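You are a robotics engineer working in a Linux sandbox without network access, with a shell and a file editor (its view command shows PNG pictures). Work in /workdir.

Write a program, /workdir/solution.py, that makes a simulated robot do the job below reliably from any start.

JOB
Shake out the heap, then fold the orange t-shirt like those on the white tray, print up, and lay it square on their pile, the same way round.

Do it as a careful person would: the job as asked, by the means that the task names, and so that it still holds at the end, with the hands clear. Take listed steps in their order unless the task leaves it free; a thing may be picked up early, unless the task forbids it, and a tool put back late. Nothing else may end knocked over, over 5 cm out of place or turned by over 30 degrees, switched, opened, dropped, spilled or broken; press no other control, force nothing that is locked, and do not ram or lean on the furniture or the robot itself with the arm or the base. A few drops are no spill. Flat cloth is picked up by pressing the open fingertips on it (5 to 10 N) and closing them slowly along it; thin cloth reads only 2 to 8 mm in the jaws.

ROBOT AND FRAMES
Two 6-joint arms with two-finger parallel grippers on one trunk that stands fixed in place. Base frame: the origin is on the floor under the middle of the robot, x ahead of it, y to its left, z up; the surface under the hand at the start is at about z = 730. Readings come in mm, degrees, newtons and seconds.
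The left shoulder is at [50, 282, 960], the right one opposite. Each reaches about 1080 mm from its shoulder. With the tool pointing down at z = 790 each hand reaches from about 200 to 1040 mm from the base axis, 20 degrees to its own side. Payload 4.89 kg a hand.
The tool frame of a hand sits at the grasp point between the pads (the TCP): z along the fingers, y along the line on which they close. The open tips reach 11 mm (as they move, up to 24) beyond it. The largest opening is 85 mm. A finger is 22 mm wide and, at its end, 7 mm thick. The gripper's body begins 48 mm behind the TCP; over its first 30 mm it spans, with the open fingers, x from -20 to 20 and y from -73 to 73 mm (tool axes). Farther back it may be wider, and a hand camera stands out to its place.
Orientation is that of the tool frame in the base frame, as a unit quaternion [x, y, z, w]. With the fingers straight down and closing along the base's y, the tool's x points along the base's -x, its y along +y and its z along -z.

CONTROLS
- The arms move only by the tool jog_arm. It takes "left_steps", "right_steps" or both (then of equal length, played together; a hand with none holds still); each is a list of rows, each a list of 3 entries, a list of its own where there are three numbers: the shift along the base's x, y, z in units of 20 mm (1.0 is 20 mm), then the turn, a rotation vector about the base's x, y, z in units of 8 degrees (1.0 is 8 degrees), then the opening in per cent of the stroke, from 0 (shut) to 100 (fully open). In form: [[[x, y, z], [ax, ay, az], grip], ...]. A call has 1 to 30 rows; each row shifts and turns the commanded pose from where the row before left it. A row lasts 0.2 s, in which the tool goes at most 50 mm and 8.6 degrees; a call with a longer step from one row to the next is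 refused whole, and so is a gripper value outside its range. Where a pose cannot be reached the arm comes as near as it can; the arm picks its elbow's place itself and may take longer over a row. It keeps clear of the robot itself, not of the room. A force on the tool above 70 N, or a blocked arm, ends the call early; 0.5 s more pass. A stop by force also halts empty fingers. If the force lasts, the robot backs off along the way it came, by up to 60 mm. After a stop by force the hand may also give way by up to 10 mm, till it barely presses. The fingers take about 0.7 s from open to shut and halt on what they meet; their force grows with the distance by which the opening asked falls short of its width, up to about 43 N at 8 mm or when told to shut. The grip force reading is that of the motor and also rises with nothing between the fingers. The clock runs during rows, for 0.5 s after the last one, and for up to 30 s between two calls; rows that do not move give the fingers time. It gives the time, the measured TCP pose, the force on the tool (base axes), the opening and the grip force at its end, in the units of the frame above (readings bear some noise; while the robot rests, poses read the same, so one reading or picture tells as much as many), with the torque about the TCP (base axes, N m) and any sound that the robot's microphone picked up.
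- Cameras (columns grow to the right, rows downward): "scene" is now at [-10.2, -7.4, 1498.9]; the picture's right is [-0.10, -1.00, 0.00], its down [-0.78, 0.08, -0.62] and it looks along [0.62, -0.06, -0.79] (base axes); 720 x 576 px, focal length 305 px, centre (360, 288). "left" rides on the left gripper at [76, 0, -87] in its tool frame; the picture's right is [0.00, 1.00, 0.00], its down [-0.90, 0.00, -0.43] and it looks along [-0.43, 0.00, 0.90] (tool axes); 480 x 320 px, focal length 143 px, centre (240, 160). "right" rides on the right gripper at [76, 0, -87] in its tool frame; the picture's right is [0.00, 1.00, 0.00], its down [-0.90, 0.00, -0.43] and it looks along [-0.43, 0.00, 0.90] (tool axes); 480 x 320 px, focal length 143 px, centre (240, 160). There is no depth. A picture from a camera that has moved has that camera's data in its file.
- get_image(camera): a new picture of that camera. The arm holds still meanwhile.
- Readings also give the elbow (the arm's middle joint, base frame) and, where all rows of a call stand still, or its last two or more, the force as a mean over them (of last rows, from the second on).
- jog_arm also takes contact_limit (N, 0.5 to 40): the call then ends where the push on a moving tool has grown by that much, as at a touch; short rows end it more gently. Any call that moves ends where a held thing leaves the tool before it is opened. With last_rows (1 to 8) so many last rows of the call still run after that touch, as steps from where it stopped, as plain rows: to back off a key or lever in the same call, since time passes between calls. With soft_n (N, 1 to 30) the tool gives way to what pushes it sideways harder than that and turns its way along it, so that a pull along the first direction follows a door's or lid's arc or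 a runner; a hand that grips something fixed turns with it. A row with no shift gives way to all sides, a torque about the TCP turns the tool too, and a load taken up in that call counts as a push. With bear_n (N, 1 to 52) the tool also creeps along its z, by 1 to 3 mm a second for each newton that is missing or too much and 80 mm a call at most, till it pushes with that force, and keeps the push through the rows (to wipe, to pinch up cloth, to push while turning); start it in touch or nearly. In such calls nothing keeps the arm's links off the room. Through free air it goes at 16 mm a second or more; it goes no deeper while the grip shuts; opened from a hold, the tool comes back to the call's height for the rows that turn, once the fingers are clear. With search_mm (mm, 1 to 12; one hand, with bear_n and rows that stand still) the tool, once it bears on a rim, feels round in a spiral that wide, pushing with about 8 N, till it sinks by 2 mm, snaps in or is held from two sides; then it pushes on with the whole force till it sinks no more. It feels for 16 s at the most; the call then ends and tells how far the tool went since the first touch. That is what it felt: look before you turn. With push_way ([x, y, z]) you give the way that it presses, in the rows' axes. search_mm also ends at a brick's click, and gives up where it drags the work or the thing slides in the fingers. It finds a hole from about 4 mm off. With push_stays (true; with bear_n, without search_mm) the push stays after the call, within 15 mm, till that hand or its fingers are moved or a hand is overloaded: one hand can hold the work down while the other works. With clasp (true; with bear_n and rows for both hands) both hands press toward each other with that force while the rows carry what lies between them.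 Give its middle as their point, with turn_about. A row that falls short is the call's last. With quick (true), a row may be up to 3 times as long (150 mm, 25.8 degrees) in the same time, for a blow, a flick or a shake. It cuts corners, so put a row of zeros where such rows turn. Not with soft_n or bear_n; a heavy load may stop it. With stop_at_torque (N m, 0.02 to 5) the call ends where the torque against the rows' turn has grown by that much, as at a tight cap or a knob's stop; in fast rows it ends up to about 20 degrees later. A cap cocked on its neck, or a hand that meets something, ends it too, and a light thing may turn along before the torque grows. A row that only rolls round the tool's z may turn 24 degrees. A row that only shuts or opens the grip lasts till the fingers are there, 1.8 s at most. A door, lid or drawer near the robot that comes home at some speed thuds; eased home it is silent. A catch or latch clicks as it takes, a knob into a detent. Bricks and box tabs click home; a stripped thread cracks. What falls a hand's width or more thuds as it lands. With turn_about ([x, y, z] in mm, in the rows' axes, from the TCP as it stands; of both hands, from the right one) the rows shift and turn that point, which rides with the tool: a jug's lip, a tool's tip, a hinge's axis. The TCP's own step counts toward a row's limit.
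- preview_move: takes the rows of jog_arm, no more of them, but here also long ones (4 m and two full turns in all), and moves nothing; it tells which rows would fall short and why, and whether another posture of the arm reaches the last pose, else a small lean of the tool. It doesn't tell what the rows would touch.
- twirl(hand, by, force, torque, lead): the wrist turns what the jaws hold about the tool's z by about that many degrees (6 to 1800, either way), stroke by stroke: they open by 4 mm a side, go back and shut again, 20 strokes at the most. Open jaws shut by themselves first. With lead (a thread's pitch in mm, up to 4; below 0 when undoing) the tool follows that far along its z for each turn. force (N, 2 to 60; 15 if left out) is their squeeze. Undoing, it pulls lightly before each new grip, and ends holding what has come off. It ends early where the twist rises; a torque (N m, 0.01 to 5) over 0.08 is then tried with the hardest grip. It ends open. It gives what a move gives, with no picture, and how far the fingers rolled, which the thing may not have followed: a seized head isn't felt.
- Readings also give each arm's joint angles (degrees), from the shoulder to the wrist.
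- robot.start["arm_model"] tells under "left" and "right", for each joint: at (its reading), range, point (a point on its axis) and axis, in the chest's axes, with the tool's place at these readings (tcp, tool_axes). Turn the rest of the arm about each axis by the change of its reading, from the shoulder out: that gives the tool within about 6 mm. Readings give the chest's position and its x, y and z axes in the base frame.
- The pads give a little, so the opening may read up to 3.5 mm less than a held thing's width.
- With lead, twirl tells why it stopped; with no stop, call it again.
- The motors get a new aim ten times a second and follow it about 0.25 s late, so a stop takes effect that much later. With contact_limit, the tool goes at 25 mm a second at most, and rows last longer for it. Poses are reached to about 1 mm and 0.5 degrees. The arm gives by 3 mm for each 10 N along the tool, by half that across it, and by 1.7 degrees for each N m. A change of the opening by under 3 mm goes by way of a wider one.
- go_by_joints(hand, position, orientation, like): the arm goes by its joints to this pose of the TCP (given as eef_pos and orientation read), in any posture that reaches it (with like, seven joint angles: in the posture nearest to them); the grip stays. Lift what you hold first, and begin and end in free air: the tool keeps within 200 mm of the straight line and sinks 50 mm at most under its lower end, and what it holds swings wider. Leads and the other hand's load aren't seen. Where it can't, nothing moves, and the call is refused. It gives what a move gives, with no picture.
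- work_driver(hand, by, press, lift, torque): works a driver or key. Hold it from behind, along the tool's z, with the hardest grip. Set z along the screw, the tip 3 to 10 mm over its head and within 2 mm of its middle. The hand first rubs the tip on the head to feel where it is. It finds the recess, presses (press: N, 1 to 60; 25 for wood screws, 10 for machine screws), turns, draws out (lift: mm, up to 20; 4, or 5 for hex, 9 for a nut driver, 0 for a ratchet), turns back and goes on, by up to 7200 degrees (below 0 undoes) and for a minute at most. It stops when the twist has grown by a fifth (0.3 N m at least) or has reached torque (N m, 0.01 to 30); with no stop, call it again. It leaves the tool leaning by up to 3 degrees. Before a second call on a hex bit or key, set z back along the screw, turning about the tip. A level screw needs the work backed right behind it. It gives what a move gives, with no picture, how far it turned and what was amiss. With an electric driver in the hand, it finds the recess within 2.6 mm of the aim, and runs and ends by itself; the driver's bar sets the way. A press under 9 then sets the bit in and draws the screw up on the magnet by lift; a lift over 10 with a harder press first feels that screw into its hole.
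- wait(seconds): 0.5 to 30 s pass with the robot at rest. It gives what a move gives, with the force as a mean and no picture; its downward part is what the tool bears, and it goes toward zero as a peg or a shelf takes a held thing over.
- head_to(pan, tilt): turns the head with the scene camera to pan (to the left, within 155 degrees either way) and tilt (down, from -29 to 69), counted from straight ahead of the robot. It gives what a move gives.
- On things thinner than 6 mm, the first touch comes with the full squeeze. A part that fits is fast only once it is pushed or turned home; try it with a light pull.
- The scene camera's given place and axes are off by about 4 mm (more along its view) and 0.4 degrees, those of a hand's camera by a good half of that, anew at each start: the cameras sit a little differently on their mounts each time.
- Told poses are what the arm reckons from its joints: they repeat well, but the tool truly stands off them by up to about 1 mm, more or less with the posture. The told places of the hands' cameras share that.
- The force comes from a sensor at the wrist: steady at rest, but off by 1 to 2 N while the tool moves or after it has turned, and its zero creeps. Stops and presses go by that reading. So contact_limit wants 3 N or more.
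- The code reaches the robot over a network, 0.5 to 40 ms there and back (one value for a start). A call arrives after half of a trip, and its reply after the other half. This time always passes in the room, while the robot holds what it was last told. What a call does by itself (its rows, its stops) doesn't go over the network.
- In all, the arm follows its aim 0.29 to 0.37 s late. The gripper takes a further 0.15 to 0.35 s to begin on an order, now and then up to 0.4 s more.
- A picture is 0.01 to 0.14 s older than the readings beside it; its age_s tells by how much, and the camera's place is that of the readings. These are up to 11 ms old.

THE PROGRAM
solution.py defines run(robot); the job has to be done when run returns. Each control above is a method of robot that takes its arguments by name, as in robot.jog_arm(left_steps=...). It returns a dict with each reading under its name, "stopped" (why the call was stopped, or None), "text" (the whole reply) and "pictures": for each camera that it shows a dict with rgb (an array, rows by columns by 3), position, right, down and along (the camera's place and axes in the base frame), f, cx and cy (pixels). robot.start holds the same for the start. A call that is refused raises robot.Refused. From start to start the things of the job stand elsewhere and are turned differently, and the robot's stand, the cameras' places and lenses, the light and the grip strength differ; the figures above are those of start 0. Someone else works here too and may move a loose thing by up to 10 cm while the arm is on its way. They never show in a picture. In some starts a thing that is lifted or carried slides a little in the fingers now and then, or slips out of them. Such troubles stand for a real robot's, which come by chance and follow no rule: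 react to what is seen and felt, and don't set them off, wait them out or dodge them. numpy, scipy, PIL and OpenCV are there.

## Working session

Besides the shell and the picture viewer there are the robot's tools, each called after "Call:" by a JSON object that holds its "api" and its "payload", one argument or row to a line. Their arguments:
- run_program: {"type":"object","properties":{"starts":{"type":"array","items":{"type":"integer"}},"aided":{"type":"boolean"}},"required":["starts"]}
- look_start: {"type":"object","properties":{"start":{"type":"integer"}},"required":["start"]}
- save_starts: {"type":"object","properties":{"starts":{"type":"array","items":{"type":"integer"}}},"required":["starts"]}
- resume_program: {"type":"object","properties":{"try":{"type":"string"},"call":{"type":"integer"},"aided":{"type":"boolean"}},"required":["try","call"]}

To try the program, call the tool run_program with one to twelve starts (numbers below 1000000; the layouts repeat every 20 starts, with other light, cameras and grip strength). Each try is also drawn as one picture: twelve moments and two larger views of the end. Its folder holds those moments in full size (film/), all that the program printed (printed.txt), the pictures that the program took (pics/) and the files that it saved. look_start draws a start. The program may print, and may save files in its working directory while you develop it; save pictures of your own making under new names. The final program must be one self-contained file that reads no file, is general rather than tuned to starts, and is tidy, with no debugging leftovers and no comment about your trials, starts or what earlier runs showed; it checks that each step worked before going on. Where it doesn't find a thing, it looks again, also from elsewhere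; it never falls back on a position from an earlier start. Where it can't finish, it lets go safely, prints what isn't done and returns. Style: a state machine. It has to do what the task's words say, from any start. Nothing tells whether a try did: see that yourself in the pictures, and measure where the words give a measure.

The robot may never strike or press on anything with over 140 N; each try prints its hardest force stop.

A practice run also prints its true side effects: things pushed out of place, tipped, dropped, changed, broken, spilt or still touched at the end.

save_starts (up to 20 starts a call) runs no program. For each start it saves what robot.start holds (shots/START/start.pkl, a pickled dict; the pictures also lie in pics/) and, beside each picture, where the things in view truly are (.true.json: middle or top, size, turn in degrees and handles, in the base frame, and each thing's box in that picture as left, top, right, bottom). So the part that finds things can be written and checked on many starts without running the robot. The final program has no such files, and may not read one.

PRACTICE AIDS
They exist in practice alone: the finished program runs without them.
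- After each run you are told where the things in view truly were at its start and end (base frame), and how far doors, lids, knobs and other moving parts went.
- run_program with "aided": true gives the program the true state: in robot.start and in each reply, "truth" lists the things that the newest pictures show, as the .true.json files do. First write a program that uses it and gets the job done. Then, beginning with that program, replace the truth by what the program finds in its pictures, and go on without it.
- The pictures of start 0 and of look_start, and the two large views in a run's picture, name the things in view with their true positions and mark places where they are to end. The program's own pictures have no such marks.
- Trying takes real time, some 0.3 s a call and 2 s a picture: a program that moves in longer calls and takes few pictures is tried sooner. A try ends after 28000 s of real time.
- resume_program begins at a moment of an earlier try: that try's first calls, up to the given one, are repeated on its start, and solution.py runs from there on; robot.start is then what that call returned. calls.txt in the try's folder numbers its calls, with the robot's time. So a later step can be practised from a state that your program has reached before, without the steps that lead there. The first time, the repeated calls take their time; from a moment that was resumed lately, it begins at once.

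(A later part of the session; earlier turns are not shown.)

```bash
cd /workdir; cat src/c_things.py src/d_arms.py
```

```text
# ------------------------------------------------------------------- folded things and the table

class Box:
    """The rectangle that a folded patch forms; its frame sits in the middle, v as near `angle` as may be."""

    def __init__(self, patch, angle):
        self.patch = patch
        facing = np.degrees(np.arctan2(patch.normals[:, 1], patch.normals[:, 0]))
        turns = angle + np.arange(-45.0, 45.0, 0.5)
        off = wrap(4 * (facing - turns[:, None])) / 4
        frame = Frame(patch.centre, turns[np.exp(-(off / 7) ** 2).sum(1).argmax()])
        points, normals = frame.local(patch.outline), patch.normals @ frame.axes.T

        def edge(axis, sign, rank):
            facing_it = sign * normals[:, axis] > 0.7
            return sign * np.percentile(sign * points[facing_it, axis], rank)

        low, high = np.array([edge(0, -1, 50), edge(1, -1, 80)]), np.array([edge(0, 1, 50), edge(1, 1, 50)])
        self.frame, self.size = Frame(frame.world((low + high) / 2), frame.angle), high - low
        self.stick_out = float(np.maximum(points - high, low - points).max())
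        self.corners = self.frame.world(self.size / 2 * [[-1, -1], [1, -1], [1, 1], [-1, 1]])
        inside = map_polygon(self.corners)
        self.fill = (inside & patch.mask).sum() / (inside | patch.mask).sum()
        self.logo = None if patch.logo is None else self.frame.local(patch.logo)

    def move(self, shift):
        self.frame, self.corners = Frame(self.frame.origin + shift, self.frame.angle), self.corners + shift

    def is_like(self, pile, size, leeway):
        """Whether this is a square packet of that size, with its print in the middle and as far from the collar."""
        if self.logo is None:
            return False
        from_collar = self.logo[1] + self.size[1] / 2 - pile.logo[1] - pile.size[1] / 2
        errors = [*(self.size - size) / 17, self.logo[0] / 14, (from_collar + 14) / 22, self.stick_out / 14]
        return max(map(abs, errors)) < leeway and self.fill > 0.88

    def covers(self, pile):
        """Whether this, the top of the pile with one more shirt on it, keeps to the pile's edges."""
        overhang = (abs(pile.frame.local(self.patch.outline)) - pile.size / 2).max()
        aside, along = pile.frame.local(self.patch.logo) - (0, pile.logo[1])
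        return overhang < 25 and abs(aside) < 20 and abs(along + 14) < 24


def printed_box(patch):
    """The box of a shirt folded print up, v running from its collar to the fold; the print is nearer the fold."""
    if patch.logo is None:
        return None
    return Box(patch, heading(patch.logo - Box(patch, 0.0).frame.origin))


def bare_table(view, around):
    """The evenly coloured part of a map that surrounds a patch, with the patch itself."""
    shade = cv2.GaussianBlur(np.log(view.rgb + 10), (0, 0), 1.5)
    slope = np.hypot(*np.gradient(shade, axis=(0, 1))).max(-1) / CELL
    tint = shade[..., 1] - shade[..., 2]
    beside = grown(around.mask, 70) & ~grown(around.mask, 30)
    even = view.seen & (slope < 0.008) & (abs(tint - np.median(tint[beside])) < 0.1) & ~view.orange
    _, labels = cv2.connectedComponents(grown(even, -8).astype(np.uint8))
    votes = np.bincount(labels[beside], minlength=2)
    table = grown(labels == 1 + votes[1:].argmax(), 12) | grown(around.mask, 30)
    return grown(grown(table, 30), -30)


# ------------------------------------------------------------------------------------ the arms
# A stance holds a row for each hand: where its fingertips are, its turn about the upright,
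# how far the fingers lean toward +x and +y, and its opening in per cent.

XY, Z, YAW, LEAN, GRIP = slice(0, 2), 2, 3, slice(4, 6), 6
FINGERTIP = 23.0
STROKE = 85.0
CAMERA_OUT, CAMERA_BACK = 76.0, 110.0
SHOULDERS = np.array([[60.0, 420.0, 960.0], [60.0, -420.0, 960.0]])
FINGERS_DOWN = Rotation.from_quat([0, 1, 0, 0])
ROW_STEP, ROW_TURN, MOST_ROWS = 48.0, 8.3, 30


class Setback(Exception):
    """A step did not go as planned."""


def stance(points, z, grip, line=None, lean=(0.0, 0.0), splay=0.0):
    """Both hands over two points, cameras outward, closing across the line from the right hand to the left.

    Splay leans the wrists apart along that line.
    """
    points = np.asarray(points, float)
    line = wrap(heading(points[0] - points[1]) if line is None else line, 90)
    both = np.zeros((2, 7))
    both[:, XY], both[:, Z], both[:, GRIP] = points, z, grip
    both[:, LEAN] = lean + np.outer([-splay, splay], unit(line))
    both[:, YAW] = line - 180, line
    return both


def shifted(both, by=(0.0, 0.0), up=0.0, grip=None):
    both = both.copy()
    both[:, XY] += by
    both[:, Z] += up
    if grip is not None:
        both[:, GRIP] = grip
    return both


def opening(width):
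    return np.asarray(width) / STROKE * 100


def ends(centre, line, span):
    """Points for the left and the right hand, so far apart on a line through the centre."""
    return np.asarray(centre, float) + np.outer([0.5, -0.5], unit(line)) * span


def tool_turns(poses):
    lean = np.c_[poses[:, LEAN][:, ::-1] * [1, -1], np.zeros(len(poses))]
    yaw = np.outer(poses[:, YAW], [0, 0, 1])
    return Rotation.from_rotvec(lean, degrees=True) * Rotation.from_rotvec(yaw, degrees=True) * FINGERS_DOWN


def overreach(poses, shoulder):
    """By how many mm the wrist would lie too far out (or, below 0, too near), and the way outward."""
    pointing = tool_turns(poses).apply([0, 0, 1])
    wrist = poses[:, :3] - 265 * pointing - shoulder
    outward = wrist[:, :2] / length(wrist[:, :2])[:, None]
    lean = np.arctan2((pointing[:, :2] * outward).sum(1), -pointing[:, 2])
    out = np.sqrt(np.maximum(length(wrist[:, :2]) ** 2 - 134 ** 2, 0))
    distance = np.hypot(out - 100 * np.cos(lean), wrist[:, 2] - 100 * np.sin(lean))
    return distance - np.clip(distance, 153, 795), outward


def within_reach(poses, shoulder):
    """The poses, turned back where the wrist would meet its stop and leaning where the arm would not reach."""
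    poses, side = poses.copy(), np.sign(shoulder[1])
    out = poses[:, XY] - shoulder[:2]
    swing = -np.degrees(side * np.arctan2(out[:, 1], out[:, 0]) + np.arcsin(np.minimum(134 / length(out), 1)))
    poses[:, YAW] = side * (np.clip(swing + side * poses[:, YAW], -166, 166) - swing)
    for _ in range(20):
        excess, outward = overreach(poses, shoulder)
        poses[:, LEAN] += outward * np.clip(excess / 5, -4, 4)[:, None]
    return poses


def between(first, last, count=60):
    """Stances from one to another; the line between the hands turns and stretches evenly."""
    share = np.linspace(0, 1, count)
    path = first + (last - first) * share[:, None, None]
    lines = [both[0, XY] - both[1, XY] for both in (first, last)]
    angle = np.radians(np.interp(share, [0, 1], [wrap(heading(line), 90) for line in lines]))
    half = np.c_[np.cos(angle), np.sin(angle)] * np.interp(share, [0, 1], length(lines))[:, None] / 2
    path[:, :, XY] = path[:, :, XY].mean(1, keepdims=True) + np.stack([half, -half], 1)
    return path


PARKED = stance([[520, 430], [520, -330]], 1110, 100)


class Arms:
    """Moves both hands through stances and takes pictures."""

    def __init__(self, robot):
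        self.robot, self.reading = robot, robot.start
        self.grips = np.where(self.read("opening") > 15, opening(self.read("opening")), 0).clip(0, 100)

    def read(self, name):
        return np.array([self.reading[f"{hand}_{name}"] for hand in HANDS], float)

    def now(self):
        turns = Rotation.from_quat(self.read("orientation"))
        pointing = turns.apply([0, 0, 1])
        both = np.zeros((2, 7))
        both[:, :3], both[:, GRIP] = self.read("eef_pos") + FINGERTIP * pointing, self.grips
        sideways = np.maximum(length(pointing[:, :2]), 1e-9)
        both[:, LEAN] = pointing[:, :2] * (np.degrees(np.arctan2(sideways, -pointing[:, 2])) / sideways)[:, None]
        joints = self.read("joint angles")
        yaw = (tool_turns(both).inv() * turns).as_rotvec(degrees=True)[:, 2]
        both[:, YAW] = wrap(-yaw, (joints[:, -1] - joints[:, 0]) * [1, -1])
        return both

    def holding(self):
        return (self.grips == 0) & (self.read("opening") > 1.0)

    def rows(self, stops, step, turn):
        """The rows of jog_arm for each hand that lead through the stops."""
        rows, here = ([], []), self.now()
        for stop in stops:
            path = between(here, stop)
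            tracks = [within_reach(path[:, k], SHOULDERS[k]) for k in (0, 1)]
            if not rows[0]:
                tracks = [track + np.outer(np.linspace(1, 0, len(track)), here[k] - track[0])
                          for k, track in enumerate(tracks)]
            effort = np.max([np.maximum(length(shift) / step, length(spin) / turn)
                             for shift, spin in map(self.steps, tracks)], 0)
            done = np.r_[0, np.cumsum(effort + 1e-6)]
            marks = np.linspace(0, done[-1], math.ceil(done[-1]) + 1)
            for hand_rows, track, grip in zip(rows, tracks, stop[:, GRIP].round(1).tolist()):
                poses = np.stack([np.interp(marks, done, column) for column in track.T], 1)
                for shift, spin in zip(*self.steps(poses)):
                    hand_rows.append([(shift / 20).round(4).tolist(), (spin / 8).round(4).tolist(), grip])
            here = stop
        return rows

    @staticmethod
    def steps(poses):
        turns = tool_turns(poses)
        centres = poses[:, :3] - FINGERTIP * turns.apply([0, 0, 1])
        return np.diff(centres, axis=0), (turns[1:] * turns[:-1].inv()).as_rotvec(degrees=True)

    def move(self, *stops, step=ROW_STEP, **options):
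        """Goes through the stances, so many mm a row at most, and checks that the last one was reached."""
        quick = options.get("quick")
        left, right = self.rows(stops, step, ROW_TURN * (3 if quick else 1))
        for first in range(0, len(left), MOST_ROWS):
            part = left[first:first + MOST_ROWS], right[first:first + MOST_ROWS]
            self.reading = self.robot.jog_arm(left_steps=part[0], right_steps=part[1], **options)
            if self.reading["stopped"]:
                raise Setback(f"a move was stopped: {self.reading['stopped']}")
            self.grips = np.array([hand_rows[-1][2] for hand_rows in part])
        if not quick and length(self.now()[:, :3] - stops[-1][:, :3]).max() > 15:
            raise Setback("an arm fell short")

    def can_reach(self, *stops):
        left, right = self.rows(stops, ROW_STEP, ROW_TURN)
        preview = self.robot.preview_move(left_steps=left[:MOST_ROWS], right_steps=right[:MOST_ROWS])
        return "short" not in preview["text"]

    def picture(self, camera):
        picture = dict(self.robot.get_image(camera=camera)["pictures"][camera])
        for name in ("position", "right", "down", "along"):
            picture[name] = np.asarray(picture[name], float)
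        if camera in HANDS:
            row, column = np.indices(picture["rgb"].shape[:2])
            below, aside = row - picture["cy"], abs(column - picture["cx"])
            picture["clear"] = ((below < 16) | (below < 62) & (aside > 105)).astype(np.uint8)
        return picture

    def look_down(self, point, z, height, yaw=0.0):
        """A picture from so high straight above a point, by the hand on that side; the other is parked."""
        both, k = PARKED.copy(), int(point[1] < -60)
        both[k, XY] = point + (CAMERA_OUT - 0.06 * height) * unit(yaw)
        both[k, Z], both[k, YAW] = z + height - CAMERA_BACK, yaw
        self.move(both)
        return self.picture(HANDS[k])


# ------------------------------------------------------------------------------ handling cloth

PRESS = 7.0
SPLAY = 12.0
HIGH_Z = 1275.0
SHAKE = [(40, -85), (0, 0), (40, -85), (0, 0), (0, 0)]


class Hands(Arms):
    """What the two hands do to cloth together."""

    def press(self, down):
        """Sets the fingertips on the cloth with a light force."""
        self.move(shifted(down, up=90), shifted(down, up=24))
        zero, sink = self.read("wrist_force")[:, 2], 24.0
        for _ in range(8):
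            self.move(shifted(self.now(), up=-sink), step=13.0)
            missing = PRESS - (self.read("wrist_force")[:, 2] - zero)
            if (abs(missing) < 2.5).all():
                return self.now()
            sink = np.clip(missing / 1.8, -4, 4)
        raise Setback("the fingertips do not bear on the cloth")

    def stroke(self, points, goals, line, splay=0.0):
        """Draws the cloth along the table under the shut fingertips, and slackens it so that it stays behind."""
        end = shifted(self.press(stance(points, TABLE_Z + 2, 0, line, splay=splay)), goals - points)
        together = np.outer([-1, 1], unit(line))
        self.move(end, end, shifted(end, 6 * together, 6), shifted(end, 30 * together, 130), step=22.0)

    def pinch(self, down, slide=(0.0, 0.0)):
        """Presses the open fingertips on the cloth and closes them; sliding keeps one finger in place."""
        down = self.press(down)
        closing = [shifted(down, np.multiply(slide, share), share, down[:, GRIP] * (1 - share))
                   for share in (0.2, 0.4, 0.6, 0.8, 1, 1)]
        self.move(*closing, shifted(closing[-1], up=10))
        self.check_hold()

    def check_hold(self):
        if not self.holding().all():
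            raise Setback("the cloth is not in both hands")

    def shake(self, centre, span, most, tilt):
        """Lifts the cloth high, parts the hands till it is taut and shakes it; gives their distance.

        The left hand is higher than the right by the tilt of the line between them.
        """
        def aloft(distance):
            level, rise = distance * unit(tilt)
            return stance(ends(centre, 90, level), HIGH_Z + np.array([rise, -rise]) / 2, 0)

        span, pull = np.clip(span - 15, 170, most), 0.0
        self.move(shifted(self.now(), up=200), aloft(span))
        self.check_hold()
        zero = self.read("wrist_force")[:, 1]
        while span < most and pull < 1.3:
            span = min(span + (22 if pull < 0.6 else 12), most)
            self.move(aloft(span))
            self.check_hold()
            pull = np.mean((zero - self.read("wrist_force")[:, 1]) * [1, -1])
        span -= 6 * max(pull - 1.2, 0)
        self.move(aloft(span), *[shifted(aloft(span), (ahead, 0), up) for ahead, up in SHAKE], step=145.0, quick=True)
        self.check_hold()
        return span

    def lay_down(self, points, way, hang, drag=0.0, lean=0.0):
        """Lowers the hanging cloth while drawing it along the table, so that it lies out behind the hands."""
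        lead = (points - points.mean(0)) @ way

        def at(back, up, slant):
            return stance(points - np.outer(back + lead, way), TABLE_Z + up + lead, 0, lean=-slant * way)

        over = at(hang + drag + 25, HIGH_Z - TABLE_Z, lean)
        self.move(over, over, over, at(hang + drag + 25, hang + 25, lean))
        self.move(at(hang + drag - 140, hang - 110, lean), at(lead.max(), 14 + lead.max(), 0),
                  stance(points, TABLE_Z + 14, 0))
        self.let_go(way, 40)

    def let_go(self, way, width):
        """Opens the fingers so wide and draws them off the cloth's edge."""
        opened = shifted(self.now(), grip=opening(width))
        clear = shifted(opened, 25 * way, 4)
        self.move(opened, clear, shifted(clear, 10 * way, 50), shifted(clear, 10 * way, 130))
```

```bash
cd /workdir; cat src/e_plan.py
```

```text
# ------------------------------------------------------------------------- where to take hold

HEAP_AREA = 45000
HOVER_Z = 850.0


class Hold:
    """Two places on the cloth's edge, for the left and the right hand, each with its way into the cloth."""

    def __init__(self, kind, left, right):
        self.kind = kind
        self.corners, self.inward = np.array([left[0], right[0]]), np.array([left[1], right[1]])
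        self.points = self.corners + 25 * self.inward
        self.span = length(self.corners[0] - self.corners[1])

    def approach(self):
        """The stances that lead to where the hands' cameras look at the two places."""
        over = stance(self.points, HOVER_Z + 50 * (self.kind == "rim"), 100)
        return shifted(over, up=110), over

    def suits_arms(self):
        down = stance(self.points, TABLE_Z, 0)
        upright = all(abs(overreach(down[k:k + 1], SHOULDERS[k])[0][0]) < 12 for k in (0, 1))
        return upright and -25 < down[1, YAW] < 215

    def is_like(self, other):
        return length(self.corners - other.corners).max() < 30


def side_hold(fit, side, kind="side"):
    return Hold(kind, fit.corner("sleeve", side), fit.corner("hem", side))


def hem_hold(fit, side=1):
    return Hold("hem", fit.corner("hem", side), fit.corner("hem", -side))


def shirt_holds(fit, last):
    """The holds on a shirt whose shape can be made out, the most useful first.

    A hold by its wearer's left side turns it print down and frees the right side; by that it is laid out.
    """
    right = 1 if fit.patch.logo is None else -1
    holds = [side_hold(fit, right, "right side"), side_hold(fit, -right, "left side")]
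    leeway = 1.0 if last == ["right side"] else 1.6
    rough = any(fit.gap(part, right) > leeway * FLAT_GAPS[part] for part in ("sleeve", "flank", "corner"))
    if right < 0 or rough and last != ["left side"]:
        holds.reverse()
    holds = [hold for hold in holds if abs(fit.frame.local(hold.corners[0])[0]) > SHIRT_HALF_WIDTH]
    hems = [hold for hold in (hem_hold(fit, 1), hem_hold(fit, -1)) if hold.span > 2 * SHIRT_HALF_WIDTH - 60]
    return holds + sorted(hems, key=lambda hold: -hold.corners[0, 1])


def corner_holds(patch, just_lifted):
    """Pairs of pointed places, those first that are most likely neighbouring corners of the shirt.

    A notch between them is an armpit, and the sleeve, which is nearer to it, goes to the left hand.
    When a heap was just lifted and laid out, what hung lowest lies farthest off, and that is a corner.
    """
    depth, options = depth_within(patch.mask), []
    for tips in itertools.combinations(sorted(tips_of(patch), key=lambda tip: -tip[0][1]), 2):
        hold = Hold("corners", *tips)
        aside = Frame(hold.corners[0], heading(np.subtract(*hold.corners))).local(patch.outline)[:, 0]
        notch = -map_value(depth, np.linspace(*hold.corners, 21))
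        score = np.clip(notch.max() / 6 - 1, 0, 3.5) - min(aside.max(), -aside.min()) / 25
        score -= abs(hold.span - 280) / 120 + sum(max(tip[2] - 100, 0) / 40 for tip in tips)
        if just_lifted:
            far = (hold.corners[:, 0] - patch.outline[:, 0].min()) / np.ptp(patch.outline[:, 0])
            score += 3 * far.max() + 0.5 * far.min()
        if hold.span > 180:
            options.append((score, hold))
            if notch.max() > 10 and notch.argmax() > 10:
                options.append((score + 0.1, Hold("corners", *tips[::-1])))
    return [hold for _, hold in sorted(options, key=lambda option: -option[0])]


def rim_holds(patch):
    """Pairs of opposite places on the rim of a heap, the widest first."""
    holds = []
    for line in range(30, 151, 10):
        aside, out = Frame(patch.centre, line).local(patch.outline).T
        holds.append(Hold("rim", *[(patch.outline[np.argmax(sign * out - 0.006 * aside ** 2)], -sign * unit(line))
                                   for sign in (1, -1)]))
    return sorted(holds, key=lambda hold: -hold.span)


def holds_for(fit, earlier):
    """The holds that would help to spread the shirt, the most useful first, given the kinds taken earlier."""
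    holds = shirt_holds(fit, earlier[-1:]) if fit.overlap > 0.68 else []
    holds.sort(key=lambda hold: earlier[-2:] == [hold.kind] * 2)
    if fit.patch.area > HEAP_AREA:
        holds += corner_holds(fit.patch, earlier[-1:] == ["rim"])
    return holds + rim_holds(fit.patch)


def corner_in(view, near, inward, radius=65.0):
    """The outermost cloth near an expected corner, or None if the view shows no corner there."""
    points = MAP_XY[grown(grown(view.orange, -2), 2) & (length(MAP_XY - near) < radius)]
    if len(points) < 60:
        return None
    aside, out = Frame(near, heading(-inward)).local(points).T
    corner = points[np.argsort(0.005 * aside ** 2 - out)[:4]].mean(0) - inward * CELL
    return corner if length(corner - near) < radius - 10 else None


# ------------------------------------------------------------------------------- the workplace

LAY_ANGLE = -70.0
BEYOND_HEM = np.array([[u, SHIRT_LENGTH + 90.0] for u in (-100, 0, 100)])


def best_place(room, shape, wanted):
    """The point near the wanted one about which a shape has the most room."""
    places = np.add(wanted, np.mgrid[-160:161:10, -160:161:10].reshape(2, -1).T)
    margin = np.minimum(map_value(room, places[:, None] + shape).min(1), 40)
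    return places[np.argmax(margin - 0.15 * length(places - wanted))]


def meeting_point(cameras, points):
    """Where the sight lines from the cameras through the points come nearest to each other."""
    ways = np.subtract(points, cameras)
    across = [np.eye(3) - np.outer(way, way) / (way @ way) for way in ways]
    return np.linalg.solve(sum(across), sum(a @ camera for a, camera in zip(across, cameras)))


def printed_patch(picture, z, near):
    """The patch with a print on it that lies nearest to a place, or None."""
    patches = [patch for patch in View(picture, z).patches(length(MAP_XY - near) < 300) if patch.logo is not None]
    return min(patches, key=lambda patch: length(patch.centre - near), default=None)


class Workplace:
    """What the cameras tell about the pile, the shirt and the free table."""

    def __init__(self, arms):
        self.arms = arms
        self.pile = self.pile_z = self.pile_seen = None
        self.room = self.layout = self.stage = None

    def measure_pile(self, near):
        """The box and the height of the pile's top, from its print seen from two places; None without a print."""
        z, cameras, logos = self.pile_z or TABLE_Z + 60, [], []
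        for aside, height in ((-170, 450), (0, 330)):
            picture = self.arms.look_down(near + (0, aside), z, height)
            patch = printed_patch(picture, z, near)
            if patch is None:
                return None
            near = patch.middle
            cameras.append(picture["position"])
            logos.append([*patch.logo, z])
        z = meeting_point(cameras, logos)[2]
        patch = printed_patch(picture, z - 8, near)
        return patch and (printed_box(patch), z)

    def follow_pile(self, picture):
        """Measures the pile and shares out the free table, at first and whenever the pile has been moved."""
        view = View(picture)
        patches = view.patches(MAP_XY[..., 0] < 1000, 15000)
        piles = [patch for patch in patches
                 if patch.area > HEAP_AREA and patch.logo is not None and printed_box(patch).fill > 0.85]
        if self.pile:
            piles = [patch for patch in piles if 15 < length(patch.centre - self.pile_seen.centre) < 160
                     and abs(patch.area / self.pile_seen.area - 1) < 0.15]
        if not piles or len(patches) < 2:
            return
        seen = max(piles, key=lambda patch: printed_box(patch).fill)
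        measured = self.measure_pile(0.92 * seen.centre)
        if measured is None:
            return
        (self.pile, self.pile_z), self.pile_seen = measured, seen
        table = bare_table(view, next(patch for patch in patches if patch is not seen))
        self.room = depth_within(table & ~grown(map_polygon(self.pile.corners), 25))
        shape = Frame((0, 0), LAY_ANGLE).world(np.vstack([SHAPE_POINTS, BEYOND_HEM]))
        self.layout = Frame(best_place(self.room, shape, (513, 440)), LAY_ANGLE)
        self.stage = best_place(self.room, [[-190, -290], [-190, 290], [250, 0]], (520, 150))

    def has_room(self, points, margin=0.0):
        return (map_value(self.room, points) > margin).all()

    def is_laid_out(self, frame):
        """Whether a flat shirt lies where both arms can fold it."""
        aside, along = self.layout.local(frame.origin)
        return (abs(wrap(frame.angle - LAY_ANGLE)) < 15 and abs(aside) < 70 and -100 < along < 150
                and self.has_room(frame.world(BEYOND_HEM), -15))

    def shirt_in(self, picture, z=TABLE_Z + 4):
        """The largest patch on the table apart from the pile, or None."""
        camera, corners = picture["position"], self.pile.corners
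        top = camera[:2] + (corners - camera[:2]) * (camera[2] - z) / (camera[2] - self.pile_z)
        pile = map_polygon(cv2.convexHull(np.vstack([corners, top]).astype(np.float32))[:, 0])
        return next(iter(View(picture, z).patches((self.room > -25) & ~grown(pile, 24), 9000)), None)

    def shirt_from_above(self, point, z, height, yaw=0.0):
        patch = self.shirt_in(self.arms.look_down(point, z, height, yaw), z)
        if patch is None:
            raise Setback("the shirt is not where it was seen")
        return patch

    def find_corners(self, hold):
        """Hovers over the hold and finds its corners anew with the hands' cameras."""
        self.arms.move(*hold.approach())
        corners = [corner_in(View(self.arms.picture(hand), TABLE_Z + 8), corner, inward)
                   for hand, corner, inward in zip(HANDS, hold.corners, hold.inward)]
        if any(corner is None for corner in corners):
            raise Setback("the cloth is not where it was seen")
        return np.array(corners)

    def pile_shift(self):
        """How far both hands' cameras see the pile's print moved since it was measured."""
        logo = self.pile.frame.world(self.pile.logo)
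        patches = [printed_patch(self.arms.picture(hand), self.pile_z, logo) for hand in HANDS]
        shifts = [patch.logo - logo for patch in patches if patch]
        agreed = len(shifts) == 2 and length(shifts[0] - shifts[1]) < 20 < length(sum(shifts))
        return sum(shifts) / 2 if agreed else np.zeros(2)
```

```bash
cd /workdir; cat src/f_job.py
```

```text
# ------------------------------------------------------------------------------------- the job

GLANCES = [(25, 50), (-25, 50), (0, 38), (0, 52)]
SOFT_EDGE = np.array([5.0, 11.0])
FOLD_LEAN = 40.0
TILT = 11.0
HEM_TUCK = 18.0
MOST_SPREADS, MOST_SETBACKS = 24, 20


class Job:
    """The state machine: each state is a method that returns the next state."""

    def __init__(self, robot):
        self.robot, self.hands = robot, Hands(robot)
        self.place = Workplace(self.hands)
        self.step = self.inspect
        self.seen = self.shirt = self.hold = None
        self.spreads, self.failed_holds, self.strokes, self.sides = [], [], [], []
        self.rejections = self.mishaps = 0
        self.tilt = TILT
        self.done = False

    @property
    def size(self):
        """The width and length to fold to."""
        return self.place.pile.size + SOFT_EDGE

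    @property
    def leeway(self):
        """The checks grow milder each time they have turned the work down."""
        return min(1 + 0.1 * self.rejections, 1.6)

    def start_over(self):
        self.rejections += 1
        self.step, self.strokes = self.inspect, []
        return self.survey

    def lay_on_stage(self, span, askew=0.0):
        ahead, aside = self.place.stage
        centre = max(ahead - 150, 375), aside + 3 * askew
        self.hands.lay_down(ends(centre, 90 - askew, span), unit(180 - askew), 440)

    def folded_box(self, z, turn):
        angle = self.shirt.frame.angle
        return Box(self.place.shirt_from_above(self.seen.middle, z, 370, wrap(angle + 90)), angle + turn)

    def survey(self):
        """Finds the pile and the shirt from the head, looking round if need be."""
        place = self.place
        self.hands.move(PARKED)
        for pan, tilt in GLANCES:
            picture = self.hands.picture("scene")
            place.follow_pile(picture)
            self.seen = place.pile and place.shirt_in(picture)
            if self.seen:
                return self.step if self.mishaps < 3 else self.inspect
            self.robot.head_to(pan=pan, tilt=tilt)
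        if place.pile is None:
            raise Setback("the pile or the heap is not in sight")
        return self.check

    def inspect(self):
        """Decides by the shirt's outline whether it can be folded, or must be smoothed or spread again."""
        place, heaped = self.place, self.seen.area < HEAP_AREA
        z, height = (TABLE_Z + 15, 420) if heaped else (TABLE_Z + 4, 620)
        fit = self.shirt = ShirtFit(place.shirt_from_above(self.seen.middle, z, height))
        if fit.patch.logo is None and fit.overlap > 0.78 and place.is_laid_out(fit.frame) and self.mishaps < 3:
            if self.strokes[-1:] == ["hem"] and fit.lies_flat(self.leeway):
                self.sides = [1, -1]
                return self.fold_side
            if fit.gap("sleeve") < 40 * self.leeway:
                if fit.gap("hem") > HEM_TUCK and "shoulders" not in self.strokes:
                    return self.smooth_shoulders
                if self.strokes.count("hem") < 2 and fit.gap("corner") < (35 if "hem" in self.strokes else 60):
                    return self.smooth_hem
            self.rejections += 1
            self.tilt = np.clip(self.tilt + (2 if fit.gap("corner", -1) > fit.gap("collar") else -2), 8, 18)
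        for self.hold in holds_for(fit, self.spreads):
            if (self.hold.suits_arms() and place.has_room(self.hold.points, 15)
                    and not any(map(self.hold.is_like, self.failed_holds))
                    and self.hands.can_reach(*self.hold.approach(), stance(self.hold.points, TABLE_Z + 10, 50))):
                return self.shake_out
        self.failed_holds = []
        return self.check

    def shake_out(self):
        """Lifts the shirt by two places on its edge, draws it taut, shakes it and lays it out."""
        hold, hands, place = self.hold, self.hands, self.place
        heaped, last = hold.kind == "rim", hold.kind == "right side"
        self.failed_holds.append(hold)
        self.step, self.strokes = self.inspect, []
        points = place.find_corners(hold) + hold.inward * [[18 if last else 25], [25]]
        line = Frame(points.mean(0), heading(points[0] - points[1]))
        span, width = max(length(points[0] - points[1]), 150), 38 if last else 42
        into = np.sign(hold.inward.sum(0) @ line.across) * line.across * (not heaped)
        hands.pinch(stance(ends(line.origin, line.angle, span), TABLE_Z + (4 if heaped else 0.5), opening(width)),
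                    into * width / 2)
        span = hands.shake(place.stage - (20, 0), span, *((342, self.tilt) if last else (540, 0)))
        if last:
            sleeve, hem = place.layout.world(np.array([HALF_SHAPE["sleeve"], HALF_SHAPE["hem"]]) - [(37, 0), (37, 18)])
            edge = heading(sleeve - hem)
            hands.lay_down(ends((sleeve + hem) / 2, edge, span), unit(edge - 90 + self.tilt), 460, drag=20, lean=30)
        else:
            self.lay_on_stage(span, 15 * heaped)
        self.spreads.append(hold.kind)
        self.failed_holds, self.mishaps = [], 0
        return self.survey

    def smooth_shoulders(self):
        """Draws the shoulders along the table, which pulls a tuck out of the hem."""
        frame, drag = self.shirt.frame, min(2 * self.shirt.gap("hem") + 10, 80)
        self.strokes.append("shoulders")
        points, goals = frame.world([[125, 85], [-125, 85]]), frame.world([[130, 85 - drag], [-130, 85 - drag]])
        self.hands.stroke(points, goals, frame.angle + 90, SPLAY)
        return self.survey

    def smooth_hem(self):
        """Draws the hem along the table, which pulls pleats out of the body and a tuck out of the collar."""
        fit, place = self.shirt, self.place
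        frame, sides = fit.frame, np.array([[1, 1], [-1, 1]])
        self.strokes.append("hem")
        points = place.find_corners(hem_hold(fit)) - (sides * (22, 20)) @ frame.axes
        missing = max(fit.gaps[PARTS["collar"]].max() - 8, 0)
        wanted = max(12 + 1.5 * missing, -place.layout.local(frame.origin)[1])
        for beyond in np.arange(min(wanted, 85), -20, -5):
            goals = frame.world(sides * (SHIRT_HALF_WIDTH - 20, SHIRT_LENGTH - 20 + beyond))
            if place.has_room(goals, 20) and place.has_room(frame.world(BEYOND_HEM + (0, beyond / 2))):
                break
        self.hands.stroke(points, goals, frame.angle + 90)
        return self.survey

    def fold_side(self):
        """Turns one side with its sleeve over onto the back."""
        side, frame, hands = self.sides.pop(0), self.shirt.frame, self.hands
        hold, out, line = side_hold(self.shirt, side), side * frame.across, frame.angle + 180
        corners = self.place.find_corners(hold)
        if length(corners - hold.corners).min() > 18:
            raise Setback("the shirt has moved")
        u, v = frame.local(corners).T
        depth = np.array([40.0, 32.0])
        u = np.maximum(side * u, SHIRT_HALF_WIDTH - 8) - depth
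        anchors, half_open = frame.world(np.c_[side * u, v - (0, 18)]), np.outer(depth / 2 + 1, out)
        hands.pinch(stance(anchors + half_open, TABLE_Z + 0.5, opening(depth + 2), line), -half_open)
        flap = u - self.size[0] / 2 + (0, 4)
        over = flap + (10, 12)

        def at(inward, height, lean):
            return stance(anchors - np.outer(inward, out), TABLE_Z + height, 0, line, lean * out)

        hands.move(at(over, 0.9 * over + 8, FOLD_LEAN / 2), at(2 * over - 9, 28, FOLD_LEAN),
                   at(2 * flap - 9, np.array([24, 19]), FOLD_LEAN), step=30.0)
        hands.check_hold()
        hands.let_go(-out, 22)
        if self.sides:
            return self.fold_side
        self.step = self.fold_half
        return self.survey

    def fold_half(self):
        """Carries the shoulders of the strip over to its hem, so that the print comes up."""
        hands, strip = self.hands, self.folded_box(TABLE_Z + 10, 0)
        (wide, long), way = strip.size, strip.frame.along
        if abs(wide - self.size[0]) > 17 * self.leeway or long < SHIRT_LENGTH - 35 * self.leeway or strip.fill < 0.88:
            return self.start_over()
        depth, width = 50.0, 44.0
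        anchors = strip.frame.world([[side * (wide / 2 - 26), depth - long / 2] for side in (1, -1)])
        hands.pinch(stance(anchors - width / 2 * way, TABLE_Z + 3, opening(width), splay=SPLAY), width / 2 * way)
        flap = max(self.size[1] + 17, long / 2 + 12) - depth

        def at(onward, height, lean):
            return stance(anchors + onward * way, TABLE_Z + height, 0, lean=-lean * way, splay=SPLAY)

        hands.move(at(flap, 0.95 * flap + 8, FOLD_LEAN / 2), at(2 * flap - 5, 55, FOLD_LEAN),
                   at(2 * flap + 8, 28, FOLD_LEAN), step=30.0)
        hands.check_hold()
        hands.let_go(way, 30)
        self.step = self.stack
        return self.survey

    def stack(self):
        """Lifts the folded shirt by its fold and lays it on the pile, collar first."""
        hands, place = self.hands, self.place
        packet = self.folded_box(TABLE_Z + 18, 180)
        if not packet.is_like(place.pile, self.size, self.leeway):
            return self.start_over()
        (wide, long), way = packet.size, -packet.frame.along
        depth, width = 36.0, 44.0
        grips = np.array([[side * (wide / 2 - 28), long / 2 - depth] for side in (-1, 1)])
        anchors, hang = packet.frame.world(grips), long - depth + 15
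        hands.pinch(stance(anchors - width / 2 * way, TABLE_Z + 4, opening(width), splay=SPLAY), width / 2 * way)
        onward = place.pile.frame.along
        end = stance(place.pile.frame.world(grips + (0, 12)), place.pile_z + 18, 0, lean=28 * onward, splay=SPLAY)
        start = stance(end[:, XY] - (hang + 35) * onward, place.pile_z + hang + 20, 0, splay=SPLAY)
        raised, over = stance(anchors + 0.9 * hang * way, TABLE_Z + hang + 20, 0, splay=SPLAY), shifted(start, up=40)
        hands.move(raised, shifted(raised, up=over[0, Z] - raised[0, Z]), over, over, over, step=35.0)
        hands.check_hold()
        shift = place.pile_shift()
        place.pile.move(shift)
        hands.move(shifted(over, shift), shifted(start, shift), shifted(end, shift), step=25.0)
        opened = shifted(hands.now(), grip=40)
        hands.move(opened, shifted(opened, -15 * onward, 45), shifted(opened, -70 * onward, 150))
        return self.check

    def check(self):
        """Looks at the pile: the shirt lies square on it, lies on it badly, or is not there."""
        place = self.place
        top, z = place.measure_pile(place.pile.frame.origin) or (None, None)
        if top and z < place.pile_z + 8 and abs(top.size - place.pile.size).max() < 10:
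            raise Setback("the shirt is neither within reach nor on the pile")
        self.done = self.step == self.stack and bool(top) and 8 < z - place.pile_z < 45 and top.covers(place.pile)
        return self.finish if self.done or len(self.spreads) > MOST_SPREADS - 6 else self.take_back

    def take_back(self):
        """Takes the shirt off the pile, to be spread and folded again."""
        place = self.place
        self.step, self.rejections = self.inspect, self.rejections + 1
        points = place.pile.frame.world([[-72, -30], [72, -30]])
        self.hands.pinch(stance(points, place.pile_z + 14, opening(50), splay=SPLAY))
        return self.recover

    def recover(self):
        """Lays down what the hands have lifted, or opens them where they are, and draws them clear."""
        hands, now = self.hands, self.hands.now()
        self.mishaps += 1
        if hands.holding().any() and now[:, Z].max() > TABLE_Z + 55:
            self.step, self.strokes = self.inspect, []
            hands.move(shifted(now, up=max(HIGH_Z - 100 - now[:, Z].max(), 0)))
            self.lay_on_stage(max(length(np.subtract(*now[:, XY])), 200))
            return self.survey
        return self.release

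    def release(self):
        now = self.hands.now()
        opened = shifted(now, up=5, grip=np.maximum(now[:, GRIP], 50))
        self.hands.move(opened, shifted(opened, up=max(HOVER_Z + 90 - now[:, Z].min(), 30)))
        return self.survey

    def finish(self):
        self.hands.move(PARKED)

    def report(self):
        if self.done:
            return "Done: the shirt is folded and lies square on the pile."
        if self.step == self.stack:
            return "Not done: the shirt is folded but does not lie square on the pile."
        return "Not done: the shirt is not folded and not laid on the pile."


def run(robot):
    job = Job(robot)
    state, setbacks = job.survey, 0
    while state and setbacks < MOST_SETBACKS + 4:
        if state == job.survey and (setbacks >= MOST_SETBACKS or len(job.spreads) > MOST_SPREADS):
            state = job.finish
        try:
            state = state()
        except (Setback, robot.Refused) as setback:
            print(f"{state.__name__}: {setback}")
            state, setbacks = job.release if state == job.recover else job.recover, setbacks + 1
    print(job.report())
```

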